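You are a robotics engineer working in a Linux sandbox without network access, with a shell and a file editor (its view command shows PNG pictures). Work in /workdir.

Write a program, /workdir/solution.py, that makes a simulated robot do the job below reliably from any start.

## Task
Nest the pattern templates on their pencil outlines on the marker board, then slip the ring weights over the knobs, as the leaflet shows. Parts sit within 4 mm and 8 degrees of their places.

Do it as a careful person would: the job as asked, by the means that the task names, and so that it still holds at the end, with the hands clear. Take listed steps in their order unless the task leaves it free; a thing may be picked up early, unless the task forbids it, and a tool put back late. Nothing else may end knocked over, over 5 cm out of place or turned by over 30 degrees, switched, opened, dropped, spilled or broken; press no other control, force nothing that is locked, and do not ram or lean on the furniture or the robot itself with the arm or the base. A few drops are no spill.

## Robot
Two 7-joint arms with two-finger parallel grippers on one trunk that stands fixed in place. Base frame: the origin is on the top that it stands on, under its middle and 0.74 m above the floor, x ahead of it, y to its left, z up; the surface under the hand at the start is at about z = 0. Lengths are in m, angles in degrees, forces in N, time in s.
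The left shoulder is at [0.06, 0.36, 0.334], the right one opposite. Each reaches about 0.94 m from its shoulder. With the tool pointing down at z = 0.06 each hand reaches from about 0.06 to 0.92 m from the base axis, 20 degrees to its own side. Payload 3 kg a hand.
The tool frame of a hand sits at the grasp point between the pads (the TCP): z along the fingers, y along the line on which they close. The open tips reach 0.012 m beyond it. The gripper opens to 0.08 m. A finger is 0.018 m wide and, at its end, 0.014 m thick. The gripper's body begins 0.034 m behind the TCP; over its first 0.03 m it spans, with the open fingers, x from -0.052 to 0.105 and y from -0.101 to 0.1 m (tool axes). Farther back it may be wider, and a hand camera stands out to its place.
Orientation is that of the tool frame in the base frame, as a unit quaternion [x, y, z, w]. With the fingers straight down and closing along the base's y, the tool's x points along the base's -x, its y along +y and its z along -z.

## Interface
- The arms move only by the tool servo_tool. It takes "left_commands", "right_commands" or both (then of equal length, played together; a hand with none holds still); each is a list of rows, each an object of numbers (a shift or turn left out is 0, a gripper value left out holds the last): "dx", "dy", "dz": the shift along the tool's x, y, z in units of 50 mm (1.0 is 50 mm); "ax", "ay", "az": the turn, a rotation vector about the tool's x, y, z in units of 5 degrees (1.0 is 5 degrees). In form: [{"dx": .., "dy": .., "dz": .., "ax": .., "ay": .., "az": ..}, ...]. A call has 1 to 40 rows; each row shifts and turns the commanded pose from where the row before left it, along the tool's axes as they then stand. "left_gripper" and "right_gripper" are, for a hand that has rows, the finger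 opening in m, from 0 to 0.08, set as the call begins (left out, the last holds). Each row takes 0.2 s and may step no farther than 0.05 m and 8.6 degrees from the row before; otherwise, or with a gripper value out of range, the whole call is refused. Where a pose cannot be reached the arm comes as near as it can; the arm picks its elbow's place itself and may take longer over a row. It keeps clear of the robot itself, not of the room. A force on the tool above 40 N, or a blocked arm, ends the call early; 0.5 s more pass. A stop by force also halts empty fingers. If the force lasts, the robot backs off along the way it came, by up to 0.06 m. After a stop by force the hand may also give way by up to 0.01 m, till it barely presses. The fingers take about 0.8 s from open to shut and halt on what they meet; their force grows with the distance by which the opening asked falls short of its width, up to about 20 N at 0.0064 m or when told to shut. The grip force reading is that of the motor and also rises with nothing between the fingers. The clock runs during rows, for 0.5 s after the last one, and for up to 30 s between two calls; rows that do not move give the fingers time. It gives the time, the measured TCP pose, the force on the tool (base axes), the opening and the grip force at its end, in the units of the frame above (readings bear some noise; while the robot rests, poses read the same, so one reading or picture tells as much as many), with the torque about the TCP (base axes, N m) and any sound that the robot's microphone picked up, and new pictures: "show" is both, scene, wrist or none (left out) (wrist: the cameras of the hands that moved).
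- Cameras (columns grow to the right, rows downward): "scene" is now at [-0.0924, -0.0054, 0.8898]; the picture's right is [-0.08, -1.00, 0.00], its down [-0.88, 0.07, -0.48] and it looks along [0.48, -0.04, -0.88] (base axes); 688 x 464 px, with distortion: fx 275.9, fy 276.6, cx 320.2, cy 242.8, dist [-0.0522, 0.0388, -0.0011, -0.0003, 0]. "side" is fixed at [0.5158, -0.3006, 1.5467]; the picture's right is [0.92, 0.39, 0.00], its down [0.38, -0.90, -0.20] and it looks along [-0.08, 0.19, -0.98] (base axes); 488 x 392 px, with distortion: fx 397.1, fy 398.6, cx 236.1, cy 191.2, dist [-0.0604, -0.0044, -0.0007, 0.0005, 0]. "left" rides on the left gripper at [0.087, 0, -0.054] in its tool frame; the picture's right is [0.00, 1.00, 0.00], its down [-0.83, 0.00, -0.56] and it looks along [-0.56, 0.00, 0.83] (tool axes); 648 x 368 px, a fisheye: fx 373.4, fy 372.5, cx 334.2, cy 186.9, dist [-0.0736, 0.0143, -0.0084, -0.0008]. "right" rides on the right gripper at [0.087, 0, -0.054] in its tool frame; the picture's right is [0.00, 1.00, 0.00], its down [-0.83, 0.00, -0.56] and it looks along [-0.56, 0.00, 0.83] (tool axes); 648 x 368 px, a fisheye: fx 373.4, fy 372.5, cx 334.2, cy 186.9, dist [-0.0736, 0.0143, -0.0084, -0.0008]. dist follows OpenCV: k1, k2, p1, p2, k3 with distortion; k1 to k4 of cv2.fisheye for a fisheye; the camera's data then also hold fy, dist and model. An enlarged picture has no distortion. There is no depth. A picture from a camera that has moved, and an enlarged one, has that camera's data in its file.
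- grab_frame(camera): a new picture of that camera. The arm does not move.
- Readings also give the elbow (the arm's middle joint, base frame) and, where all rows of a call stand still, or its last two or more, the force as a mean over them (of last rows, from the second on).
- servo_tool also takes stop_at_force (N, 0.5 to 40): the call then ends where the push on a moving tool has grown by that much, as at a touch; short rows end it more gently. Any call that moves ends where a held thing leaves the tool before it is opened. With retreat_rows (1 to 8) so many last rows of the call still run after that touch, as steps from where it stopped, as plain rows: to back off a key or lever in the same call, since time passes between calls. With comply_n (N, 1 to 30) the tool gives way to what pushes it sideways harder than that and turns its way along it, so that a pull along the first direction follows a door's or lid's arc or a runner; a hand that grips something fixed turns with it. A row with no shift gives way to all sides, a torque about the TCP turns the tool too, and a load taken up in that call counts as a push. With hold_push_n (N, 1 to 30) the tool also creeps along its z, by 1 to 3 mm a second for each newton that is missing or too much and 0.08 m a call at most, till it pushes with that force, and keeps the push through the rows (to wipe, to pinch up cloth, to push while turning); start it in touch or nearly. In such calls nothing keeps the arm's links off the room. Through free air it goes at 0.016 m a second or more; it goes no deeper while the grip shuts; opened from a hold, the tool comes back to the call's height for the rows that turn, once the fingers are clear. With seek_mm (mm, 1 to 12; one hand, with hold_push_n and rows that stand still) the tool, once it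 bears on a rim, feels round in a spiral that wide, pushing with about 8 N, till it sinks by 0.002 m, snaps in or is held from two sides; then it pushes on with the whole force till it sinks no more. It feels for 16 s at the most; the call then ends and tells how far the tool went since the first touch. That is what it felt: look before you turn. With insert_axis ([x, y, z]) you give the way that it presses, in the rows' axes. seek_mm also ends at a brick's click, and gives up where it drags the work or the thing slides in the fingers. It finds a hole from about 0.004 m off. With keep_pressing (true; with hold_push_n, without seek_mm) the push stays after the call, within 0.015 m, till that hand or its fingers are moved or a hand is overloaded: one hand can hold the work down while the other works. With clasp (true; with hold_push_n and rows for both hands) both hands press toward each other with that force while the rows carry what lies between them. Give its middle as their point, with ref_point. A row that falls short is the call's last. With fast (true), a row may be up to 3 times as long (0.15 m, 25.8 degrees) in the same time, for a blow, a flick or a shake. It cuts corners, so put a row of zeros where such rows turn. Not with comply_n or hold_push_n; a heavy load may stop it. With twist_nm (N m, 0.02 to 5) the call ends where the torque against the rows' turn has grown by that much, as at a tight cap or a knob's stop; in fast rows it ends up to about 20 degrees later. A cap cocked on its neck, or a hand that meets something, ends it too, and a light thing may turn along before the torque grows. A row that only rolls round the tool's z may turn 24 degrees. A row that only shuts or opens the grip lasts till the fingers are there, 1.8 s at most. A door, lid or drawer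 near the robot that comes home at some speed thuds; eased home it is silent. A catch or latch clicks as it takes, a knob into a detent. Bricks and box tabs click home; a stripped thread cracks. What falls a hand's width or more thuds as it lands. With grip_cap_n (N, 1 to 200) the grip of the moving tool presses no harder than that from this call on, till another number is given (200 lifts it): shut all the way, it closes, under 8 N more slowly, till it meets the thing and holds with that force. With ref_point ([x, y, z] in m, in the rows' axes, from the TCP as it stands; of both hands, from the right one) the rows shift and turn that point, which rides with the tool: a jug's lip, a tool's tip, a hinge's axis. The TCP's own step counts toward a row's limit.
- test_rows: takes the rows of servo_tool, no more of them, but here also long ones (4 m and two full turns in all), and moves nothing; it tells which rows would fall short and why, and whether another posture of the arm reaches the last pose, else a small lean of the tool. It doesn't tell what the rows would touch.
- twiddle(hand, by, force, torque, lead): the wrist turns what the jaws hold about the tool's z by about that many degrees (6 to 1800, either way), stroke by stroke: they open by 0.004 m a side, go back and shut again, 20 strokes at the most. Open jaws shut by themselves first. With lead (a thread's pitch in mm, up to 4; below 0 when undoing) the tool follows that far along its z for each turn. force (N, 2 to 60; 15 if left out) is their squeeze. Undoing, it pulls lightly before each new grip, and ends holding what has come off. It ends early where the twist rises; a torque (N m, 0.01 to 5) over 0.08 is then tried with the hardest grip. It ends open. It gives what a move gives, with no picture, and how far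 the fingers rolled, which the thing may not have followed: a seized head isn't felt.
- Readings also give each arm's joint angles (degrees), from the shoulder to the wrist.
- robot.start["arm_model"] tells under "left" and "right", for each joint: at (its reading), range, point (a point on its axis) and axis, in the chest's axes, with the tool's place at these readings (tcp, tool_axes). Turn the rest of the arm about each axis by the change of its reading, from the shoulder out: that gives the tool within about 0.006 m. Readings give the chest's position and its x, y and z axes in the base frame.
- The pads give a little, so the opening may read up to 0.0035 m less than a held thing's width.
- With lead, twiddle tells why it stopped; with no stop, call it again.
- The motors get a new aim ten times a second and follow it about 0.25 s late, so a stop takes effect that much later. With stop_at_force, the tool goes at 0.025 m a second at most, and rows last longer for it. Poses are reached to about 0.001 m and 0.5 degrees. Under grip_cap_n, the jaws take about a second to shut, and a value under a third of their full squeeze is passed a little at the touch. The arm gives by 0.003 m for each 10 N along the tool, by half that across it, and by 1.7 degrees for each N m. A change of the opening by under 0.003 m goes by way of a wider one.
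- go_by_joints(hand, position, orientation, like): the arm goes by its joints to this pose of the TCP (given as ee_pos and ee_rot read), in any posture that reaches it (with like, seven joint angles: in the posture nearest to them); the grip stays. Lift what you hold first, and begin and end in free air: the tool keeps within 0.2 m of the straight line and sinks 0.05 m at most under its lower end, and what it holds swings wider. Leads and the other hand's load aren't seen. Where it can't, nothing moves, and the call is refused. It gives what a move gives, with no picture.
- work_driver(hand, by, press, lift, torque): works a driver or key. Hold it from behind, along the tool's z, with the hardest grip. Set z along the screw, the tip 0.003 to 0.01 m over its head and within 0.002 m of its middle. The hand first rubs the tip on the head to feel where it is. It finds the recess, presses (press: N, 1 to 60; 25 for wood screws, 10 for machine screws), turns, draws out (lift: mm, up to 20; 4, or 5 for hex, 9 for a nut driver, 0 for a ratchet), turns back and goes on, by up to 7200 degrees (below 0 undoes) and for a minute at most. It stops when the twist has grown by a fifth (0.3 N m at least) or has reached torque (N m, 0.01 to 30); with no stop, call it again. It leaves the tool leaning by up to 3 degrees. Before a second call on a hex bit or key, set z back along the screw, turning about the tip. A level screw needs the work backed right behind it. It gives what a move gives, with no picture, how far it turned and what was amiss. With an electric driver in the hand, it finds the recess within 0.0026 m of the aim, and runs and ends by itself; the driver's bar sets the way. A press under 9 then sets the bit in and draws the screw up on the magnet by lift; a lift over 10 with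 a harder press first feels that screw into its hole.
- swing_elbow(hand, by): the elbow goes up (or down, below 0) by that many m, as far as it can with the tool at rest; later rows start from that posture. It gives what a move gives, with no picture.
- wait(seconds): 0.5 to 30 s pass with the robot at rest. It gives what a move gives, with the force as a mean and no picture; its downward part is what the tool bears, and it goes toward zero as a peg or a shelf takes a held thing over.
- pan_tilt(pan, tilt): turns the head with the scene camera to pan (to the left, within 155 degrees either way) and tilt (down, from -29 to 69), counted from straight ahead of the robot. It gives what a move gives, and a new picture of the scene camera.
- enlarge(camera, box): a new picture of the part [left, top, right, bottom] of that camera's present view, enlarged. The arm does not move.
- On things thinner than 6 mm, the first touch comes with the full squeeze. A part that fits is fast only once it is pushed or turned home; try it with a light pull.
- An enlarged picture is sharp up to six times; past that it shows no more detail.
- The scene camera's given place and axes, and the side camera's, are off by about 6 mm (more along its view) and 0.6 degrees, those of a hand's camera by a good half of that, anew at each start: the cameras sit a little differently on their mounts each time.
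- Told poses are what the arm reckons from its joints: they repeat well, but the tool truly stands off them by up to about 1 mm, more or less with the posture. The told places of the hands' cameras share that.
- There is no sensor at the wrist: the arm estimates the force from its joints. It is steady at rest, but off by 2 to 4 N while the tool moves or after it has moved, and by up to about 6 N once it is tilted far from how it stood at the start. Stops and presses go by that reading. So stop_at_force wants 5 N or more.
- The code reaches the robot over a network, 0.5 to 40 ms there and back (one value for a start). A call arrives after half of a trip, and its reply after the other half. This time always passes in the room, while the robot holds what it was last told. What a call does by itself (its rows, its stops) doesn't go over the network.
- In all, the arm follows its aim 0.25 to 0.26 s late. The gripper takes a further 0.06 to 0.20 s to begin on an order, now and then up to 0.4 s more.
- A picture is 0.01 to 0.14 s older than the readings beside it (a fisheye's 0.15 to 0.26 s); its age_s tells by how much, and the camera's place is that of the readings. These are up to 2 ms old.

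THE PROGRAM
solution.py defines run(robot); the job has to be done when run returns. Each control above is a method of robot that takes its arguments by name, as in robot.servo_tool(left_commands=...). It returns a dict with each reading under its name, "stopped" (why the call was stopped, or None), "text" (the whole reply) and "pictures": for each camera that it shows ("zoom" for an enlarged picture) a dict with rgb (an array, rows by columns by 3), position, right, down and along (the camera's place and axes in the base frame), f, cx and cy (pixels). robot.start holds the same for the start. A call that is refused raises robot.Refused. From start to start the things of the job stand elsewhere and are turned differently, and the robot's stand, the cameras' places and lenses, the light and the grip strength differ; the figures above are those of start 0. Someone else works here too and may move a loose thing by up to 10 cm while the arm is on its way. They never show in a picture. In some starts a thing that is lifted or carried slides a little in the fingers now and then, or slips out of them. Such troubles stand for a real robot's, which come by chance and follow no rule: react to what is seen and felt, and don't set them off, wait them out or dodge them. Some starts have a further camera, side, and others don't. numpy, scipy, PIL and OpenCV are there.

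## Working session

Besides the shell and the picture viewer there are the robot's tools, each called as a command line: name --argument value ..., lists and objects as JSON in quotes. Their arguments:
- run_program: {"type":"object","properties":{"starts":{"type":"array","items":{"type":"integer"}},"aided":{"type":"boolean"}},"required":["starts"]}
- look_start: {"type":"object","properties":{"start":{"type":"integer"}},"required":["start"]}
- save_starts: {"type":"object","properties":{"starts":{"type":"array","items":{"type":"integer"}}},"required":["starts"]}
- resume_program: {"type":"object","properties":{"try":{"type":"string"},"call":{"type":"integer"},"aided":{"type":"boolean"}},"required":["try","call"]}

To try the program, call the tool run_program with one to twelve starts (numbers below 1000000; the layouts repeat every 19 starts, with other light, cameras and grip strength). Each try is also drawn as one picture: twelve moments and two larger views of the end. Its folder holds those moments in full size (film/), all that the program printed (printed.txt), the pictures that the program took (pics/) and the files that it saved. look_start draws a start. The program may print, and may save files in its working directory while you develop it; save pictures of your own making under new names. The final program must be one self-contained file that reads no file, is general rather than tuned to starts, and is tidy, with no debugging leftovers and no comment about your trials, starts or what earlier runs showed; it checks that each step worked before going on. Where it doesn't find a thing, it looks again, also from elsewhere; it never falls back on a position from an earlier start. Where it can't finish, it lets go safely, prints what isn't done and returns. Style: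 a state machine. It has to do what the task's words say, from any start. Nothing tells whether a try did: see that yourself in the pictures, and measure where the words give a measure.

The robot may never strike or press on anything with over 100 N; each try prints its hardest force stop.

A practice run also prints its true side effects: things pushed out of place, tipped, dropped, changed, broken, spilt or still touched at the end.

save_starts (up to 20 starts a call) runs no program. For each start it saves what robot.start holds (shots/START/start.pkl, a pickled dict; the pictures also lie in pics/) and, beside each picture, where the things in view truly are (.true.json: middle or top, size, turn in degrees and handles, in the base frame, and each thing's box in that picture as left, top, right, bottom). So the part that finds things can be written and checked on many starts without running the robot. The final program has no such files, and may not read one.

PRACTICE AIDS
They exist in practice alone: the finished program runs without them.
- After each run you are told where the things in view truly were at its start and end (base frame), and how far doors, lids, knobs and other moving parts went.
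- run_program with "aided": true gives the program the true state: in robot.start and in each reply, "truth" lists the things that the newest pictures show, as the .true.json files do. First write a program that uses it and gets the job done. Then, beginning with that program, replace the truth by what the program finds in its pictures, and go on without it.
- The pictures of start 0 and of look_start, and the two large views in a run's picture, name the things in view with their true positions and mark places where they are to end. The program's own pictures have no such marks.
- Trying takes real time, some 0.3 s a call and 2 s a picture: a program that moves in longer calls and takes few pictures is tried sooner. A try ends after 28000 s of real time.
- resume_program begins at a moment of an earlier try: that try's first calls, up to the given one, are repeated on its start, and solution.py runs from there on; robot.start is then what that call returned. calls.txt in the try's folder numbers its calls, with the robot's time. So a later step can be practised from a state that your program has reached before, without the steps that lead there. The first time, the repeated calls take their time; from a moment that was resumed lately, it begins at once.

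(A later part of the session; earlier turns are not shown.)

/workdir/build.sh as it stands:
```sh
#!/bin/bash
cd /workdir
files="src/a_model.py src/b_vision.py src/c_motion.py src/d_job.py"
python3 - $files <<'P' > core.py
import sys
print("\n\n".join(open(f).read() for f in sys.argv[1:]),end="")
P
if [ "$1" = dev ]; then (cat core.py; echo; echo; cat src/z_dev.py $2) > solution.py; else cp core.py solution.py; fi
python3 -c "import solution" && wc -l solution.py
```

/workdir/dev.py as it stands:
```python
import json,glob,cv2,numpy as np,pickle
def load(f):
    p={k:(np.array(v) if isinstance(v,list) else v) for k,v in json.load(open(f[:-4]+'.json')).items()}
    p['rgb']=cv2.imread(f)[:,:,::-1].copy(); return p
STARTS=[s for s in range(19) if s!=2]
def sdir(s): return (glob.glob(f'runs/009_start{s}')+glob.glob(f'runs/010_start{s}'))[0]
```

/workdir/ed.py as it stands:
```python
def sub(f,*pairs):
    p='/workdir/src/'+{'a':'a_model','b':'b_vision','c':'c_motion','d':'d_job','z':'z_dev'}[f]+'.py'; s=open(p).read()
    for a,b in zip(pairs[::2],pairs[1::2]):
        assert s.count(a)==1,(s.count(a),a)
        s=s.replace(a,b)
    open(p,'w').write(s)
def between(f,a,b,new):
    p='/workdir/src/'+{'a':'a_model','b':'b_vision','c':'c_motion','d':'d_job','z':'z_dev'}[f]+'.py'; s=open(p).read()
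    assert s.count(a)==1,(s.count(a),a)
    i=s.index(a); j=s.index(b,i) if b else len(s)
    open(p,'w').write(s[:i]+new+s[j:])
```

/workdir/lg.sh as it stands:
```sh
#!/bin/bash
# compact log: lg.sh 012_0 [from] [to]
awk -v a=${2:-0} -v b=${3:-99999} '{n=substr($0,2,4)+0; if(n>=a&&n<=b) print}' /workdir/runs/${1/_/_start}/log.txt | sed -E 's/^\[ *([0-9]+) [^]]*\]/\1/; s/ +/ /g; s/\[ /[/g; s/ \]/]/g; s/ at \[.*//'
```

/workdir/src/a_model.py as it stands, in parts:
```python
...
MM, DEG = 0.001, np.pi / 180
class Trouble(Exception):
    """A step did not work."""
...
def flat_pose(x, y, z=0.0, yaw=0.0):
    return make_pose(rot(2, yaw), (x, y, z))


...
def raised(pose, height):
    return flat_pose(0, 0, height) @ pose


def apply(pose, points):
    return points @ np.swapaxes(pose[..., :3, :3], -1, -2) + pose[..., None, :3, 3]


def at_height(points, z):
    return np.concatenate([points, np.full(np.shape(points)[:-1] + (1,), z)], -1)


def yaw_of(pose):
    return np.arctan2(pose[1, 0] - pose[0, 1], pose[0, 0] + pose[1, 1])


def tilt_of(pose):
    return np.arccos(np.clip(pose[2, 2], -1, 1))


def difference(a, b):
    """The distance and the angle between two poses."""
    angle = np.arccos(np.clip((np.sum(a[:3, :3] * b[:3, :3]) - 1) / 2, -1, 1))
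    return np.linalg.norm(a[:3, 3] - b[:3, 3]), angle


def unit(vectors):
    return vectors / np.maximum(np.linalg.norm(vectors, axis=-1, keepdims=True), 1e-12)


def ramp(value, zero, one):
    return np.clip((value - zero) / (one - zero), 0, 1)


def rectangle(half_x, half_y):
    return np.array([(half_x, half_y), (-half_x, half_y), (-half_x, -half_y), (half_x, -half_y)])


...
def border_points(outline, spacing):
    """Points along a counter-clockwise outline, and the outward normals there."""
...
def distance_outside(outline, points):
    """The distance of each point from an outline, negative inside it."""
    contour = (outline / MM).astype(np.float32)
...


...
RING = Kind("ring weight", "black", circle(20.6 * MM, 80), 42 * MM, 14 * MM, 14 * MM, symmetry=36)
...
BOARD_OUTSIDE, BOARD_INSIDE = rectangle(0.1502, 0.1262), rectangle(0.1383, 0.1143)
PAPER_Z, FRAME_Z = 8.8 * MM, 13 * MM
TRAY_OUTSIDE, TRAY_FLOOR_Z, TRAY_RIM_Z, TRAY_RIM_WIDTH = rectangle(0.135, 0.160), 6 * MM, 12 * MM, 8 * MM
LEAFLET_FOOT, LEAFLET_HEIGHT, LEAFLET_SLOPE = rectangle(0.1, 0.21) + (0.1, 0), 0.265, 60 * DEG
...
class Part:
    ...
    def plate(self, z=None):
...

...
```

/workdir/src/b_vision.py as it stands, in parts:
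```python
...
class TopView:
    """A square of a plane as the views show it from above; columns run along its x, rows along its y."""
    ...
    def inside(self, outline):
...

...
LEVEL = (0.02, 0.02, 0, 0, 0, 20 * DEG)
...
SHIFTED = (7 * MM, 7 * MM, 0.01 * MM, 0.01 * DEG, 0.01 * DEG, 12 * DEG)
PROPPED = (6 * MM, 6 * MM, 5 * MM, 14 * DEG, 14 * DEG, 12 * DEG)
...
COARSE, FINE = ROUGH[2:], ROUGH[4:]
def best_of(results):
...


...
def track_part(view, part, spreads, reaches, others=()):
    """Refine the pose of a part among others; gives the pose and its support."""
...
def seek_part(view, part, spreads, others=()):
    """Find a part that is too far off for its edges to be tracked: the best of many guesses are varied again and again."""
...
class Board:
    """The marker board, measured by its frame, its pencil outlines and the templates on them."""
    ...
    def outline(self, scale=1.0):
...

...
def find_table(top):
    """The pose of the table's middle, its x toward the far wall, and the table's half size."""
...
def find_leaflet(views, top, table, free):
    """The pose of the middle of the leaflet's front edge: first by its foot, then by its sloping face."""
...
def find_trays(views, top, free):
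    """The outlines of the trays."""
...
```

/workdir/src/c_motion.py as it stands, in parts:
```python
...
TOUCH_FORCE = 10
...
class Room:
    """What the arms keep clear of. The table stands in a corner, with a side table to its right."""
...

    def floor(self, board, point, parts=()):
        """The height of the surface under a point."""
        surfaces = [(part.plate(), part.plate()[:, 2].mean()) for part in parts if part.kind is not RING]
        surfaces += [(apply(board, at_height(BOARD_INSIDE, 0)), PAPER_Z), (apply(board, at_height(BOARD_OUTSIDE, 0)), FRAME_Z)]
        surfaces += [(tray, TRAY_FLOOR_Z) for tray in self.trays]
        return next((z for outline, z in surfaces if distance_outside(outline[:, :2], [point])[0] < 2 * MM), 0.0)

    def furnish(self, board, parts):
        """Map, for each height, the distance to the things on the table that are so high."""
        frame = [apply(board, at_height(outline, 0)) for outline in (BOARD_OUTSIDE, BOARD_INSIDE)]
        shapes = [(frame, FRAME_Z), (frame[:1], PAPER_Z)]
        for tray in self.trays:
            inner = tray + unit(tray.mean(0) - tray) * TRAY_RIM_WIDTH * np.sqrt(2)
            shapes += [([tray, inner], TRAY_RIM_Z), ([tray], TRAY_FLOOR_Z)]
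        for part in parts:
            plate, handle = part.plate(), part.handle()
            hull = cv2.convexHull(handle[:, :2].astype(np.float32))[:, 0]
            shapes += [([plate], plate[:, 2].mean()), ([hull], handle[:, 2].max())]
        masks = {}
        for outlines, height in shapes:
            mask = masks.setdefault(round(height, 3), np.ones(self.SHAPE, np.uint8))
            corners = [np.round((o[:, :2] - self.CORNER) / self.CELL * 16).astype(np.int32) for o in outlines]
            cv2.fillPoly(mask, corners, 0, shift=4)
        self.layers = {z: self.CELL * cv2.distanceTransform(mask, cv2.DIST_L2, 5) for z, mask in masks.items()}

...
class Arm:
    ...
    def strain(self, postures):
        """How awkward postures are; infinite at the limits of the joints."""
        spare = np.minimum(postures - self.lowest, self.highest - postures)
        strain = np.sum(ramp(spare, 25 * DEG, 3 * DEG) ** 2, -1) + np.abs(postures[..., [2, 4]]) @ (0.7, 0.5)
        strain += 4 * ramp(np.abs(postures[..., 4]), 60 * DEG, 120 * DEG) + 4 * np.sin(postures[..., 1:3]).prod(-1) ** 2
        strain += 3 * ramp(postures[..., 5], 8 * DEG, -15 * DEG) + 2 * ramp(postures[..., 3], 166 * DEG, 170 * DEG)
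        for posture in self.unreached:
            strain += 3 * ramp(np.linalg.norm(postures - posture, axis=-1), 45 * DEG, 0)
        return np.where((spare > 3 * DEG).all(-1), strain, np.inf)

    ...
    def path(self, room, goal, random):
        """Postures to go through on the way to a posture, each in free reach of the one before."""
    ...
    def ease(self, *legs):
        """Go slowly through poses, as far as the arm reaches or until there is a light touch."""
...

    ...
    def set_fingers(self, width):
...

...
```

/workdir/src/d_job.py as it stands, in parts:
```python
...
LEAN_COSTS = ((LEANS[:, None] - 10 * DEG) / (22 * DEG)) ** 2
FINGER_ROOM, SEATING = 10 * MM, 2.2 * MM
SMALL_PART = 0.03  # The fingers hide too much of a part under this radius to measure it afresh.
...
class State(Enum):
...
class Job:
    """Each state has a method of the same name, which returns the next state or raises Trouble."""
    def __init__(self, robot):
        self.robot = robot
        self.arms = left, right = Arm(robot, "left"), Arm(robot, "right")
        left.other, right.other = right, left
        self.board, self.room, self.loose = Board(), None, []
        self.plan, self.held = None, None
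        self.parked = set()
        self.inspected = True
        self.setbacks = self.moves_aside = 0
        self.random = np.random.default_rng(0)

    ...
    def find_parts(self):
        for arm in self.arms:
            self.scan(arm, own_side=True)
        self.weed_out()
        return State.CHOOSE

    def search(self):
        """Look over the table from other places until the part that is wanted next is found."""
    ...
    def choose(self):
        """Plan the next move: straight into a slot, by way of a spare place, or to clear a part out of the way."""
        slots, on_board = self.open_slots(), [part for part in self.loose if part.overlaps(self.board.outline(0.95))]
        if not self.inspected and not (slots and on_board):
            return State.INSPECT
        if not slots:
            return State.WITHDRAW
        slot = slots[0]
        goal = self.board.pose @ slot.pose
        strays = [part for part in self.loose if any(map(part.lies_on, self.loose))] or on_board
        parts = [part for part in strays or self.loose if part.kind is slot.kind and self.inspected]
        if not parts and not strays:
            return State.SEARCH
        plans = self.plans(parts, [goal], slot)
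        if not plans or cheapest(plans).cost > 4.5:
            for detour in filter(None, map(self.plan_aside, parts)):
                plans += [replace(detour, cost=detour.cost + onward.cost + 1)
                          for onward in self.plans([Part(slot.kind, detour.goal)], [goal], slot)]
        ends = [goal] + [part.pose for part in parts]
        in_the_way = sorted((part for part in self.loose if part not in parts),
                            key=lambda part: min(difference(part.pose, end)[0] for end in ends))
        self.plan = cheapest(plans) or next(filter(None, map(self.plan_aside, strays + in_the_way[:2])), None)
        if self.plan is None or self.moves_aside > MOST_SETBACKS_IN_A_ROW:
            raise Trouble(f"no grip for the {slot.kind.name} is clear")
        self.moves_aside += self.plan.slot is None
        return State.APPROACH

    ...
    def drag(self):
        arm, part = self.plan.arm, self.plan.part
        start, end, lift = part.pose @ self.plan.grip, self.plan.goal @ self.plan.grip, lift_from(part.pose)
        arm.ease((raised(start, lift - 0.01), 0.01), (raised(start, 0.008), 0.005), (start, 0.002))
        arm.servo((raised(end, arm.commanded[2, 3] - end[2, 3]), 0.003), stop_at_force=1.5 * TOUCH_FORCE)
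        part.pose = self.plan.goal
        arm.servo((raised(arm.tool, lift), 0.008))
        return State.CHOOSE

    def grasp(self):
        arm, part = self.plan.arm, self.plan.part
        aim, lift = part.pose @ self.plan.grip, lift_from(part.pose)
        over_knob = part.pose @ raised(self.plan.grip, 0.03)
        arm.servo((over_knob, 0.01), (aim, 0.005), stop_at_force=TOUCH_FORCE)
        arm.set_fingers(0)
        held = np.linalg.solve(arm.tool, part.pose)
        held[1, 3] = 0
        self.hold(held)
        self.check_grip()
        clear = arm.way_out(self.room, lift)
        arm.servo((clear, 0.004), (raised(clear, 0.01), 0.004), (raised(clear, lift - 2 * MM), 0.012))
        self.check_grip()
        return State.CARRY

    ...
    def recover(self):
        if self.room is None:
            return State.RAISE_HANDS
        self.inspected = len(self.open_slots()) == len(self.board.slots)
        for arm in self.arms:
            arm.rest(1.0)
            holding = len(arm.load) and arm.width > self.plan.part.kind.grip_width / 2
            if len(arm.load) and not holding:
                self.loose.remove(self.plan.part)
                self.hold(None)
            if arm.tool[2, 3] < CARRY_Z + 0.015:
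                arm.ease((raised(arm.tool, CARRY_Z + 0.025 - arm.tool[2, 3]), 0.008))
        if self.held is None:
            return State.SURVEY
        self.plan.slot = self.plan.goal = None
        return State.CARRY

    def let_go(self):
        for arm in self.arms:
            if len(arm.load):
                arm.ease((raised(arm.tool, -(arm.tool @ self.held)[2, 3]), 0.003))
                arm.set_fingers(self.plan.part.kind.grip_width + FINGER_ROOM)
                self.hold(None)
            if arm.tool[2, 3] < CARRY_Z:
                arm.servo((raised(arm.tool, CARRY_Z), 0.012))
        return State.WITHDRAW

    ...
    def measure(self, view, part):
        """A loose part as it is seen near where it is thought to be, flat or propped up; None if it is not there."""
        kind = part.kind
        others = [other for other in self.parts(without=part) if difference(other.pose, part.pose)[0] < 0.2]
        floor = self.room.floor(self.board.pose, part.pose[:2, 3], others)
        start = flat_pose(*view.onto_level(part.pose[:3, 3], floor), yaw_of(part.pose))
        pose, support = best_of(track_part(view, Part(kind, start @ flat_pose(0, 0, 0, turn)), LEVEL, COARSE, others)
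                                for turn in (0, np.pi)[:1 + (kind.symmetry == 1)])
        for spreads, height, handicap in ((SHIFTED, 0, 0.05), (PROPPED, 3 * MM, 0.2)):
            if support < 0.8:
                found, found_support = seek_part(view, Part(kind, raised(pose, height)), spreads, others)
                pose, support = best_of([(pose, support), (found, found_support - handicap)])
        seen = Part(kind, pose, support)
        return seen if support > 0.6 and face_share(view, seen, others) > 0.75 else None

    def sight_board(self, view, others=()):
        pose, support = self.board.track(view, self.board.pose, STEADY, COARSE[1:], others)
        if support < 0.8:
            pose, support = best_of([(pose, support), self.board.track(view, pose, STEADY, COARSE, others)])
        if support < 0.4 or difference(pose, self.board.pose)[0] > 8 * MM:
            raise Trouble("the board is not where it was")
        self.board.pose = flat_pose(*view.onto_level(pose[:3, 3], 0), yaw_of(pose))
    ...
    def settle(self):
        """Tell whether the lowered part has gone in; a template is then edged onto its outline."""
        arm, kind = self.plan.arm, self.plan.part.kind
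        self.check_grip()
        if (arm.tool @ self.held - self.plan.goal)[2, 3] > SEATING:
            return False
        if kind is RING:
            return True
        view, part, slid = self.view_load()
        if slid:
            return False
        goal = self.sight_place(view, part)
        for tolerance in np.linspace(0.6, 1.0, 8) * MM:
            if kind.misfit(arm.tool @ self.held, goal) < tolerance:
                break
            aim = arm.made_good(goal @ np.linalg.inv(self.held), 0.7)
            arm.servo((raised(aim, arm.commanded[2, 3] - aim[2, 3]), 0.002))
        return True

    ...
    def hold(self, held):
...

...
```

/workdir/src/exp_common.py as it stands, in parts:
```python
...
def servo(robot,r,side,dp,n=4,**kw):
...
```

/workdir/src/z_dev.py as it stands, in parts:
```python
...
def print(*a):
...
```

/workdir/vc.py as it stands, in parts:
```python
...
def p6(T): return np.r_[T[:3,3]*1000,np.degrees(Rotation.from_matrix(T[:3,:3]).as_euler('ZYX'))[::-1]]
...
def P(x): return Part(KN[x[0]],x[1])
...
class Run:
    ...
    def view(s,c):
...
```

View /tmp/a.png

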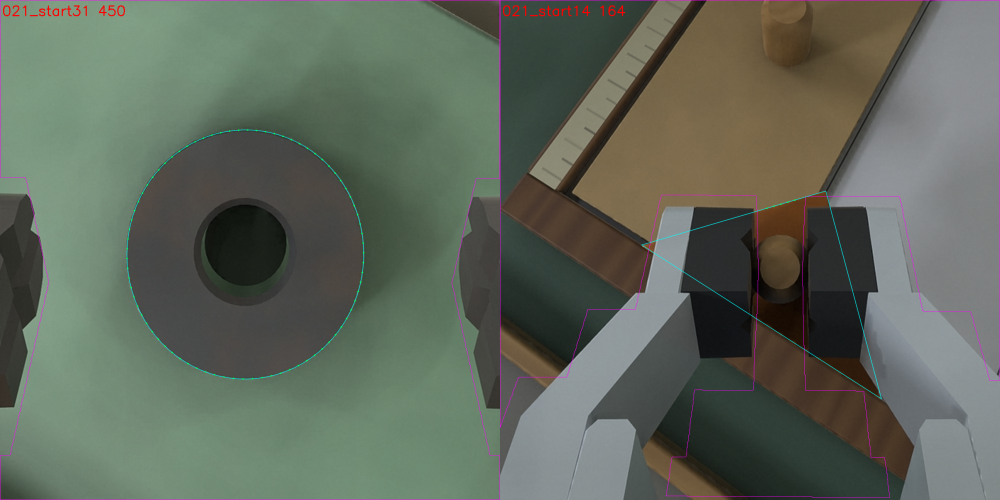

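```bash
cd /workdir && cat > /tmp/e.py <<'E'
import sys; sys.path.insert(0,'/workdir')
from ed import *
between('c','    def floor(self, board, point','        for part in parts:\n            plate, handle','''    def rims(self, board):
        """For the board and each tray: its outer and inner outline, and the heights of its rim and its floor."""
        frame = (apply(board, at_height(outline, 0))[:, :2] for outline in (BOARD_OUTSIDE, BOARD_INSIDE))
        return [(*frame, FRAME_Z, PAPER_Z)] + [
            (tray, tray + unit(tray.mean(0) - tray) * TRAY_RIM_WIDTH * np.sqrt(2), TRAY_RIM_Z, TRAY_FLOOR_Z)
            for tray in self.trays]

    def surfaces(self, board, parts):
        """The outlines and heights of what a part may lie on, each before those that it covers."""
        surfaces = [(part.plate()[:, :2], part.plate()[:, 2].mean()) for part in parts if part.kind is not RING]
        for outer, inner, rim, floor in self.rims(board):
            surfaces += [(inner, floor), (outer, rim)]
        return surfaces

    def floor(self, board, point, parts=()):
        """The height of the surface under a point."""
        return next((z for outline, z in self.surfaces(board, parts) if distance_outside(outline, [point])[0] < 2 * MM), 0.0)

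    def lies_across_edge(self, board, part, others):
        edges = np.vstack([border_points(outline, 4 * MM)[0] for outline, _ in self.surfaces(board, others)])
        return distance_outside(part.plate()[:, :2], edges).min() < -2.5 * MM

    def furnish(self, board, parts):
        """Map, for each height, the distance to the things on the table that are so high."""
        shapes = []
        for outer, inner, rim, floor in self.rims(board):
            shapes += [([outer, inner], rim), ([outer], floor)]
''')
sub('c','''        strain += 3 * ramp(postures[..., 5], 8 * DEG, -15 * DEG) + 2 * ramp(postures[..., 3], 166 * DEG, 170 * DEG)
''','''        strain += 2 * ramp(postures[..., 3], 166 * DEG, 170 * DEG) + 3 * ramp(postures[..., 3], 58 * DEG, 42 * DEG)
        strain += 3 * ramp(postures[..., 5], 8 * DEG, -15 * DEG)
''')
between('d','        for spreads, height, handicap in','        seen = Part(kind, pose, support)','''        if support < 0.8:
            shifted, shifted_support = seek_part(view, Part(kind, pose), SHIFTED, others)
            pose, support = best_of([(pose, support), (shifted, shifted_support - 0.05)])
        uneven = self.room.lies_across_edge(self.board.pose, Part(kind, pose), others)
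        if support < (0.9 if uneven else 0.8):
            propped, propped_support = seek_part(view, Part(kind, raised(pose, 3 * MM)), PROPPED, others)
            choices = [(pose, support - 0.2 * uneven), (propped, propped_support - (0.1 if uneven else 0.2))]
            if tilt_of(part.pose) > 2 * DEG:
                as_before, support_as_before = track_part(view, part, PROPPED, COARSE[1:], others)
                choices.append((as_before, support_as_before - (0 if uneven else 0.1)))
            pose, support = best_of(choices)
''')
sub('d','''        self.setbacks = self.moves_aside = 0
        self.random''','''        self.setbacks = self.moves_aside = self.replans = 0
        self.random''',
'''        self.moves_aside += self.plan.slot is None
        return State.APPROACH''','''        return State.APPROACH''',
'''            return State.CHOOSE
        return State.DRAG if''','''            self.replans += 1
            if self.replans % 4 == 0:
                raise Trouble(f"the views of the {part.kind.name} do not agree")
            return State.CHOOSE
        self.replans = 0
        self.moves_aside += self.plan.slot is None
        return State.DRAG if''',
'''        arm.servo((over_knob, 0.01), (aim, 0.005), stop_at_force=TOUCH_FORCE)
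''','''        arm.ease((over_knob, 0.01), (aim, 0.005))
        if difference(arm.tool, aim)[0] > 3 * MM:
            raise Trouble(f"the fingers do not get round the {part.kind.name}")
''',
'''        part.pose = self.plan.goal
        arm.servo((raised(arm.tool, lift), 0.008))''','''        place = (part.pose + arm.tool - start)[:2, 3]
        part.pose = flat_pose(*place, self.room.floor(self.board.pose, place))
        arm.servo((raised(arm.tool, lift), 0.008))''',
'''                self.loose.remove(self.plan.part)
                self.hold(None)
''','''                arm.set_fingers(self.plan.part.kind.grip_width + FINGER_ROOM)
                self.loose.remove(self.plan.part)
                self.hold(None)
''',
'''[2, 3] > SEATING:''','''[2, 3] > (4 if kind is RING else 2.2) * MM:''',
'''FINGER_ROOM, SEATING = 10 * MM, 2.2 * MM''','''FINGER_ROOM = 10 * MM''')
E
python3 /tmp/e.py && ./build.sh && cat > tmeas2.py <<'E'
# redo every doubtful measure of a run with the room rebuilt from its first survey
from vc import *
import types,re
class Rob:
    Refused=type('Refused',(Exception,),{})
def room_of(R):
    wides=[n for n in R.files if R.ok[n-1][1]['box'][3]-R.ok[n-1][1]['box'][1]>100]
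    cal={}
    for c in R.cases:
        if c['cal']: cal[R.ok[c['n']-1][1]['camera']]=c
    views=[]
    first=min(c['n'] for c in R.cases if c['state']=='FIND_PARTS')
    ns=[n for n in wides if n<first][-3:-1]
    for n in ns:
        side=R.ok[n-1][1]['camera']; r=R.ok[n-2][2]
        views.append(R.view(dict(cal[side],n=n,at=np.array(r[side+'_ee_pos']),w=r[side+'_gripper_width'])))
    top=TopView(views,(0.35,0),0.9,4*MM); table,half=find_table(top)
    b=Board(); bp=[c for c in R.cases if c['what']=='board' and c['state']=='SET_DOWN'][0]['args'][-2]; b.pose=flat_pose(*bp[:2,3],0,yaw_of(bp))
    free=top.inside(apply(table,at_height(rectangle(*half),0)))&~top.inside(b.outline())
    lf=find_leaflet(views,top,table,free); free&=~top.inside(apply(lf,at_height(LEAFLET_FOOT,0)))
    return Room(table,half,lf,find_trays(views,top,free)),b
for d in sys.argv[1:]:
    R=Run(d); room,b=room_of(R); last=None; done=set(); k=0
    for i,c in enumerate(R.cases):
        if c['what']=='part' and c['args'][1]==LEVEL and len(c['args'][2])==len(COARSE) and c['n'] not in done:
            done.add(c['n'])
            firsts=[x for x in R.cases[i:i+2] if x['n']==c['n'] and x['what']=='part']
            flat=max(x['args'][-1] for x in firsts)
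            if flat>=.9: continue
            if d=='021_5' and 620<c['n']<1170: continue
            others=[P(x) for x in c['args'][3]]; p=P(c['args'][0])
            if last and last.kind is p.kind and difference(last.pose,p.pose)[0]<.02 and c['state']=='APPROACH': p=last
            J=types.SimpleNamespace(parts=lambda without=None:others,board=b,room=room)
            m=Job.measure(J,R.view(c),p); last=m or last
            print(d,c['n'],c['state'][:4],p.kind.name[:5],round(flat,2),m and (round(m.certainty,2),p6(m.pose).round(1),'n',(m.pose[:2,2]*57.3).round(0)))
E
python3 tmeas2.py 021_21 021_5
```

```text
1808 solution.py
021_21 56 FIND plack 0.49 None
021_21 76 FIND plack 0.43 None
021_21 84 FIND ring  0.4 None
021_21 86 FIND ring  0.68 (np.float64(0.78), array([  82. , -205.6,    0.6,   -2.6,   -3.9,    2.2]), 'n', array([-4.,  2.]))
021_21 114 APPR pocke 0.0 None
021_21 130 FIND plack 0.49 None
021_21 134 FIND plack 0.49 None
021_21 136 FIND ring  0.57 None
021_21 374 FIND plack 0.45 (np.float64(0.6), array([283.8, 188.4,   8.8,   0. ,  -0. ,   0.6]), 'n', array([-0., -0.]))
021_21 376 FIND plack 0.52 None
021_21 380 FIND plack 0.84 (np.float64(0.78), array([440.9, -46.3,   5.4,  -3. ,   3.5, -83. ]), 'n', array([ 3., -3.]))
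021_21 387 APPR plack 0.58 (np.float64(1.0), array([440.2, -48.4,  11.3,  -9.9,   0.4, -83.1]), 'n', array([10.,  1.]))
021_21 395 APPR plack 0.66 (np.float64(0.95), array([439.9, -49. ,  11.4,  -8.5,   1. , -83.5]), 'n', array([ 9., -0.]))
021_21 399 APPR plack 0.65 (np.float64(1.0), array([440. , -49.2,  11.4,  -8.8,   1. , -83.5]), 'n', array([9., 0.]))
021_21 415 FIND plack 0.51 None
021_21 419 FIND plack 0.46 None
021_21 427 APPR plack 0.63 (np.float64(0.86), array([439.4, -48.7,  11.6,  -6.7,  -1.5, -86.1]), 'n', array([7., 2.]))
021_21 431 APPR plack 0.64 (np.float64(0.84), array([439.5, -48.7,  11. ,  -6.4,  -1.6, -85.9]), 'n', array([6., 2.]))
021_21 438 APPR plack 0.11 (np.float64(1.0), array([440.2, -50.5,  11.2, -10.3,   0. , -83.1]), 'n', array([10.,  1.]))
021_21 454 FIND plack 0.44 None
021_21 456 FIND plack 0.52 None
021_21 472 FIND plack 0.45 None
021_21 474 FIND plack 0.52 None
021_21 490 FIND plack 0.45 None
021_21 492 FIND plack 0.52 None
021_5 64 FIND ring  0.71 (np.float64(0.73), array([119.9, 584.4,   0.4,  -0.7,  -6. ,   0.5]), 'n', array([-6.,  1.]))
021_5 76 FIND plack 0.47 None
021_5 86 FIND ring  0.74 (np.float64(0.74), array([ 203.6, -376.1,   -0. ,    0. ,   -0. ,    0. ]), 'n', array([-0., -0.]))
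021_5 137 FIND plack 0.45 None
021_5 143 APPR pocke 0.55 (np.float64(0.89), array([ 336.3,  284. ,   12.8,   -0.3,    0.1, -171.4]), 'n', array([-0., -0.]))
021_5 478 FIND pocke 0.57 None
021_5 480 FIND ring  0.4 None
021_5 486 FIND ring  0.41 None
021_5 508 APPR ring  0.08 (np.float64(0.93), array([ 255.1, -375.1,   -0. ,   -0. ,   -0. ,    1.9]), 'n', array([-0.,  0.]))
021_5 549 SEAR ring  0.75 (np.float64(0.8), array([450.5, 334.1,  10.3,  11.2,  10.9,  -0. ]), 'n', array([ 11., -11.]))
021_5 555 APPR ring  0.78 (np.float64(0.98), array([449.8, 337. ,   9.4,  19.6,  15.3,   1.6]), 'n', array([ 15., -19.]))
021_5 563 APPR ring  0.36 (np.float64(0.99), array([449.5, 337. ,   7.2,  16.4,  14.6,   1.4]), 'n', array([ 14., -16.]))
021_5 573 APPR ring  0.8 (np.float64(0.96), array([449.7, 337.2,   9.4,  19.7,  14.8,   1.5]), 'n', array([ 14., -19.]))
021_5 581 APPR ring  0.52 (np.float64(1.0), array([450.2, 337.4,   7.8,  17.2,  14.9,   1.5]), 'n', array([ 14., -17.]))
021_5 591 APPR ring  0.8 (np.float64(0.98), array([449.6, 337.4,   9.6,  21.3,  15.7,   1.8]), 'n', array([ 15., -20.]))
021_5 600 APPR ring  0.45 (np.float64(0.99), array([449.8, 337. ,   7.3,  16.5,  14.7,   1.5]), 'n', array([ 14., -16.]))
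021_5 609 APPR ring  0.78 (np.float64(0.96), array([450.1, 337.4,   9.3,  20.7,  14.6,   1.4]), 'n', array([ 14., -20.]))
021_5 618 APPR ring  0.55 (np.float64(0.96), array([450.4, 337.5,   7.8,  17.4,  14.9,   1.5]), 'n', array([ 14., -17.]))
021_5 1172 APPR ring  0.49 (np.float64(0.96), array([449.7, 336.6,   6.9,  16.3,  14.6,   1.5]), 'n', array([ 14., -16.]))
021_5 1176 APPR ring  0.6 (np.float64(0.97), array([449.6, 337.5,   7.5,  17. ,  14.2,   1.3]), 'n', array([ 14., -16.]))
021_5 1194 FIND pocke 0.59 None
021_5 1198 FIND plack 0.5 (np.float64(0.69), array([366.9,  23.6,   7. ,   3.8,   2.3, 176.6]), 'n', array([-2.,  4.]))
021_5 1202 FIND ring  0.41 None
021_5 1210 APPR ring  0.35 (np.float64(0.63), array([417.7, 353.8,   9.6,  16.2,  -4.8,  52.4]), 'n', array([ 10., -13.]))
021_5 1226 FIND pocke 0.57 None
021_5 1228 FIND ring  0.41 None
021_5 1232 FIND plack 0.51 (np.float64(0.62), array([367.3,  27. ,   8.8,  -0. ,   0. , 177.5]), 'n', array([-0., -0.]))
021_5 1236 FIND ring  0.29 None
021_5 1247 SEAR plack 0.56 (np.float64(0.64), array([375.3,  -9. ,  -0. ,   3. ,   6.5,  -6. ]), 'n', array([ 6., -4.]))
021_5 1249 SEAR plack 0.57 (np.float64(0.62), array([370.3,  -4.3,   5.1,   3.5,   2.9,  -2.7]), 'n', array([ 3., -4.]))
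021_5 1251 SEAR plack 0.5 None
021_5 1255 SEAR ring  0.51 (np.float64(0.78), array([419.2, 352.3,   7.1,  17. ,  13. ,   6.8]), 'n', array([ 14., -15.]))
021_5 1262 APPR ring  0.44 (np.float64(0.99), array([419.4, 352.9,   7.5,  19. ,  12.2,   6.5]), 'n', array([ 14., -17.]))
021_5 1278 FIND pocke 0.6 None
021_5 1280 FIND ring  0.39 None
021_5 1293 SEAR ring  0.66 (np.float64(0.85), array([419.7, 353.4,   7.2,  19.6,  11.2,  11.3]), 'n', array([ 14., -17.]))
021_5 1302 APPR ring  0.68 (np.float64(1.0), array([419.6, 352.5,   7.5,  17.9,   9. ,  10.6]), 'n', array([ 12., -16.]))
021_5 1306 APPR ring  0.41 (np.float64(0.99), array([419.6, 352.4,   7.4,  19.7,  10.5,  11.1]), 'n', array([ 13., -17.]))
021_5 1310 APPR ring  0.64 (np.float64(1.0), array([418.9, 352.7,   7.5,  18.5,   9.7,  10.9]), 'n', array([ 12., -16.]))
021_5 1314 APPR ring  0.66 (np.float64(0.98), array([419.9, 352.2,   8.1,  17.4,   8.5,  10.5]), 'n', array([ 11., -15.]))
021_5 1335 FIND ring  0.34 None
021_5 1343 APPR ring  0.64 (np.float64(1.0), array([419.3, 352.5,   7.8,  18.3,   9.3,  10.7]), 'n', array([ 12., -16.]))
```

```bash
cd /workdir && ./lg.sh 021_5 | awk '$1>=1211 && $1<=1256' | grep -v "SEEK\|board v" | cut -c1-160; python3 - <<'E'
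from vc import *
R=Run('021_5'); print([(n,R.ok[n-1][1]) for n in R.files if 1211<n<1238])
E
```

```text
1213 SURVEY
1214 go right [475.11 90.36 302.89] [48. 17. -8. 100. 23. 72. 60.] dq 2.6
1215 go right [365.44 -220. 439.27] [26. -27. -5. 128. 6. 99. 22.] dq 0.3
1222 board [332.61 158.52 0.] [0. 0. -92.49] leaflet [486. 179. 0.] [0. 0. 0.] table [694. 776.] 2
1222 FIND_PARTS
1226 recognise v1226 tan [288. 305.] 0.46 ('pocket flap', '[279. 284. 3.] [0. 0. 0.]')
1226 measure v1226 pocket flap [0.57, 0.43] face -1.00 NONE
1228 recognise v1228 black [420.5 350.] 0.90 ('ring weight', '[420.5 353. 3.] [0. 0. 0.]')
1228 measure v1228 ring weight [0.41] face -1.00 NONE
1232 recognise v1232 tan [433. 17.5] 0.43 ('placket', '[368.5 23.5 3.] [0. 0. 180.]')
1232 measure v1232 placket [0.51, 0.33] face -1.00 NONE
1234 recognise v1234 black [-47. 57.5] 0.20 ('ring weight', '[-50. 41.5 3.] [0. 0. 0.]')
1236 recognise v1236 black [0.5 65.] 0.44 ('ring weight', '[10.5 59. 3.] [0. 0. 0.]')
1236 measure v1236 ring weight [0.29] face -1.00 NONE
1236 LOOSE 0 []
1236 CHOOSE
1236 INSPECT
1237 go right [344.21 180.56 228.88] [62. 37. 0. 78. -0. 95. 0.] dq 1.9
1240 SEAT pocket flap [1.0] face 1.00 [0.03 0.43 0.] [0. -0. 0.08] misfit 0.53
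1240 SEAT pocket flap [1.0] face 1.00 [0.28 -0.11 0.] [0. 0. -0.12] misfit 0.42
1240 SEAT vent gusset [1.0] face 1.00 [-0.14 0.65 0.] [-0. -0. 1.17] misfit 1.07
1240 SEAT vent gusset [0.94] face 1.00 [-0.01 0.19 0.] [-0. -0. -0.64] misfit 0.39
1240 SEAT diamond gusset [0.99] face 1.00 [0.18 -0.07 0.] [-0. 0. -0.02] misfit 0.21
1240 SEAT pocket flap [0.97] face 1.00 [-0.16 -0.19 0.] [-0. 0. 0.26] misfit 0.57
1240 SEAT pocket flap [1.0] face 1.00 [0.11 0.42 0.] [-0. -0. -0.06] misfit 0.51
1240 SEAT zip guard [1.0] face 1.00 [0.41 -0.05 0.] [0. -0. 0.02] misfit 0.42
1240 SEAT cuff [1.0] face 1.00 [-0.15 0.29 0.] [0. 0. -0.29] misfit 0.79
1240 SEAT sleeve tab [0.87] face 1.00 [-1.14 -0.07 0.] [0. -0. 0.06] misfit 1.16
1240 SEAT placket [1.0] face 1.00 [-0.52 0.3 0.] [0. 0. 0.05] misfit 0.65
1240 SEAT ring weight [0.91] face 1.00 [-0.6 0.25 -0.] [-0. -0. -0.] misfit 0.65
1240 SEAT ring weight [0.65] face 1.00 [-0.33 0.74 -0.] [-0. 0. 0.] misfit 0.81
1240 SEAT ring weight [0.93] face 1.00 [-0.27 0.45 -0.] [-0. -0. 0.] misfit 0.53
1240 SEAT ring weight [0.78] face 1.00 [0.59 0.31 -0.] [0. 0. 0.] misfit 0.66
1240 CHOOSE
1240 SEARCH
1241 go right [389.22 -220. 439.27] [23. -23. -3. 125. 6. 98. 20.] dq 0.8
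1243 go left [308. 205.04 255.85] [32. -36. 7. 163. -9. 62. -48.] dq 0.2
1247 recognise v1247 tan [418. -5.] 0.53 ('placket', '[374.5 -5. 3.] [0. 0. 0.]')
1247 measure v1247 placket [0.56, 0.49] face -1.00 NONE
1249 recognise v1249 tan [363. -5.] 0.53 ('placket', '[370.5 -5. 3.] [0. 0. 0.]')
1249 measure v1249 placket [0.57, 0.56] face -1.00 NONE
1251 recognise v1251 tan [310.5 -2.5] 0.53 ('placket', '[372. -5.5 3.] [0. 0. 0.]')
1251 measure v1251 placket [0.49, 0.5] face -1.00 NONE
1253 recognise v1253 black [-54.5 -55.] 0.29 ('ring weight', '[-50.5 -57. 3.] [0. 0. 0.]')
1255 recognise v1255 black [423. 352.5] 0.93 ('ring weight', '[420. 350.5 3.] [0. 0. 0.]')
1255 measure v1255 ring weight [0.51] face 1.00 c 0.68 d [-0.82 1.85 4.09] [16.97 13.03 6.79]
1255 CHOOSE
1255 PLAN ring weight right cost 2.19 lean 0 from [419.18 352.35 7.09] to [372.82 203.48] slot [57. 65. 3. 58. 22. 53. 81.]
1255 APPROACH
[(1218, {'camera': 'left', 'box': [42, 59, 625, 313]}), (1220, {'camera': 'right', 'box': [42, 59, 625, 313]}), (1222, {'camera': 'right', 'box': [458, 112, 612, 136]}), (1224, {'camera': 'left', 'box': [42, 59, 625, 313]}), (1226, {'camera': 'left', 'box': [93, 67, 283, 91]}), (1228, {'camera': 'left', 'box': [167, 158, 244, 182]}), (1230, {'camera': 'right', 'box': [42, 59, 625, 313]}), (1232, {'camera': 'right', 'box': [388, 173, 566, 197]}), (1234, {'camera': 'right', 'box': [251, 57, 607, 81]}), (1236, {'camera': 'right', 'box': [251, 57, 607, 81]})]
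```

```bash
cd /workdir && python3 - <<'E'
import glob,re,collections
rows=[]
for f in sorted(glob.glob('runs/02[01]_*/log.txt')):
    L=open(f).read().split('\n'); sc={}
    for l in L:
        m=re.search(r'recognise v(\d+) (\w+) \[.*?\] ([\d.]+)',l)
        if m: sc[m[1]]=(m[2],float(m[3]))
        m=re.search(r'measure v(\d+) (\w+).*?(NONE|c ([\d.]+))',l)
        if m and m[1] in sc: rows.append((f.split('/')[1],m[1],m[2],sc[m[1]][1],float(m[4] or 0)))
import numpy as np
for k in sorted(set(r[2] for r in rows)):
    a=sorted((r[3],r[4]) for r in rows if r[2]==k and r[4]>0); b=sorted((r[3] for r in rows if r[2]==k and r[4]==0),reverse=True)
    print(k,len(a),'acc',a[:9],'| rej',len(b),b[:8])
print([r for r in rows if r[4]==0 and r[3]>.6])
print([r for r in rows if 0<r[4]<.8])
E
python3 vc.py 021_5 1228
```

```text
cuff 23 acc [(0.73, 0.79), (0.89, 0.79), (0.9, 0.79), (0.93, 1.0), (0.97, 1.0), (0.98, 0.98), (0.98, 1.0), (0.98, 1.0), (0.99, 1.0)] | rej 0 []
diamond 19 acc [(0.87, 1.0), (0.88, 0.99), (0.89, 0.99), (0.89, 1.0), (0.89, 1.0), (0.9, 0.98), (0.93, 1.0), (0.93, 1.0), (0.93, 1.0)] | rej 0 []
placket 25 acc [(0.46, 0.61), (0.48, 0.7), (0.68, 1.0), (0.7, 1.0), (0.78, 0.79), (0.82, 0.84), (0.93, 1.0), (0.97, 1.0), (1.0, 1.0)] | rej 123 [0.61, 0.61, 0.61, 0.61, 0.61, 0.6, 0.59, 0.59]
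pocket 90 acc [(0.4, 0.67), (0.51, 0.6), (0.69, 0.95), (0.76, 0.79), (0.77, 1.0), (0.82, 1.0), (0.84, 0.78), (0.87, 0.78), (0.87, 1.0)] | rej 16 [0.49, 0.48, 0.46, 0.46, 0.46, 0.46, 0.46, 0.45]
ring 106 acc [(0.54, 0.62), (0.55, 0.61), (0.55, 0.62), (0.63, 0.93), (0.64, 0.9), (0.64, 0.93), (0.64, 0.97), (0.65, 0.88), (0.67, 0.88)] | rej 19 [0.93, 0.9, 0.9, 0.87, 0.62, 0.61, 0.61, 0.6]
sleeve 20 acc [(0.9, 0.98), (0.92, 0.96), (0.92, 0.97), (0.93, 0.96), (0.93, 0.99), (0.94, 0.97), (0.95, 0.98), (0.96, 0.87), (0.96, 0.95)] | rej 0 []
vent 42 acc [(0.44, 0.62), (0.48, 0.72), (0.58, 0.91), (0.81, 0.91), (0.83, 0.93), (0.83, 0.93), (0.86, 0.95), (0.86, 0.95), (0.87, 0.92)] | rej 1 [0.44]
zip 19 acc [(0.86, 0.84), (0.86, 0.84), (0.96, 0.99), (0.96, 1.0), (0.96, 1.0), (0.96, 1.0), (0.96, 1.0), (0.96, 1.0), (0.96, 1.0)] | rej 1 [0.68]
[('020_start15', '48', 'zip', 0.68, 0.0), ('020_start6', '273', 'ring', 0.62, 0.0), ('020_start9', '78', 'placket', 0.61, 0.0), ('020_start9', '116', 'placket', 0.61, 0.0), ('020_start9', '118', 'placket', 0.61, 0.0), ('021_start24', '495', 'ring', 0.93, 0.0), ('021_start31', '76', 'placket', 0.61, 0.0), ('021_start31', '78', 'placket', 0.61, 0.0), ('021_start5', '480', 'ring', 0.87, 0.0), ('021_start5', '1202', 'ring', 0.61, 0.0), ('021_start5', '1228', 'ring', 0.9, 0.0), ('021_start5', '1280', 'ring', 0.9, 0.0), ('021_start6', '466', 'ring', 0.61, 0.0)]
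[('020_start10', '310', 'placket', 0.78, 0.79), ('020_start11', '88', 'ring', 0.55, 0.62), ('020_start11', '129', 'pocket', 0.92, 0.79), ('020_start11', '137', 'ring', 0.55, 0.61), ('020_start11', '165', 'pocket', 0.87, 0.78), ('020_start13', '90', 'ring', 0.93, 0.71), ('020_start14', '132', 'pocket', 0.84, 0.78), ('020_start14', '414', 'cuff', 0.73, 0.79), ('020_start14', '454', 'cuff', 0.89, 0.79), ('020_start14', '492', 'cuff', 0.9, 0.79), ('020_start15', '88', 'vent', 0.44, 0.62), ('020_start16', '448', 'ring', 0.81, 0.68), ('020_start16', '452', 'pocket', 0.51, 0.6), ('020_start3', '84', 'ring', 0.91, 0.74), ('020_start5', '62', 'ring', 0.93, 0.74), ('020_start5', '270', 'pocket', 0.76, 0.79), ('021_start18', '116', 'ring', 0.54, 0.62), ('021_start21', '86', 'ring', 0.94, 0.78), ('021_start24', '64', 'ring', 0.93, 0.76), ('021_start24', '86', 'ring', 0.93, 0.76), ('021_start24', '553', 'pocket', 0.4, 0.67), ('021_start24', '570', 'placket', 0.46, 0.61), ('021_start24', '574', 'placket', 0.48, 0.7), ('021_start24', '580', 'vent', 0.48, 0.72), ('021_start24', '586', 'ring', 0.93, 0.68), ('021_start5', '64', 'ring', 0.93, 0.73), ('021_start5', '86', 'ring', 0.93, 0.74), ('021_start5', '549', 'ring', 0.82, 0.75), ('021_start5', '1255', 'ring', 0.93, 0.68), ('021_start5', '1293', 'ring', 0.89, 0.75)]
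1228 seek 0.63 58 80 [420.4  352.62   5.77  11.68   8.58   3.1 ]
```

View /tmp/a.png

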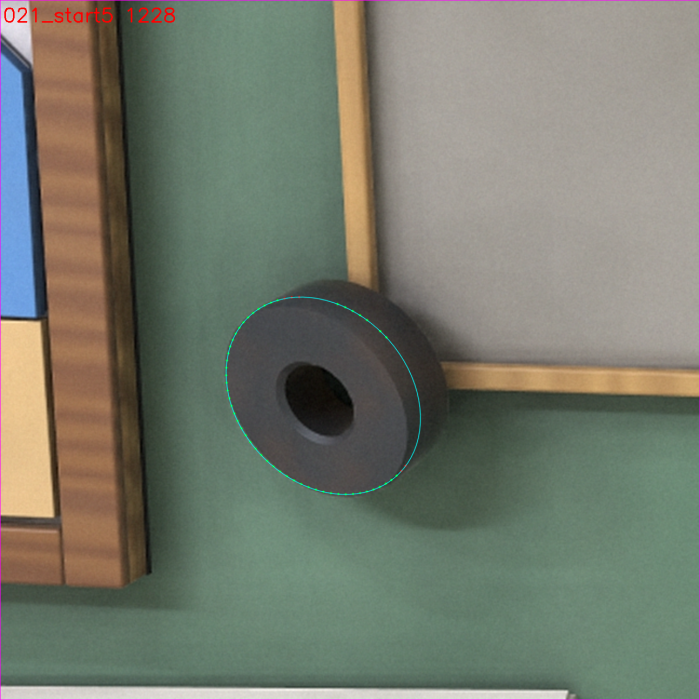

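```bash
cd /workdir && python3 vc.py 021_24 495 021_5 480 020_15 48 021_5 64
```

```text
495 seek 0.73 72 80 [454.26 634.93   5.52   5.01  15.02  12.73]
480 seek 0.68 65 80 [449.11 339.12  10.65  14.72   8.34   3.5 ]
48 seek 0.61 70 106 [ 147.29 -109.78    1.07   -8.41    3.2   -91.51]
64 seek 0.93 80 80 [119.87 584.37   0.35  -0.69  -5.99   0.51]
```

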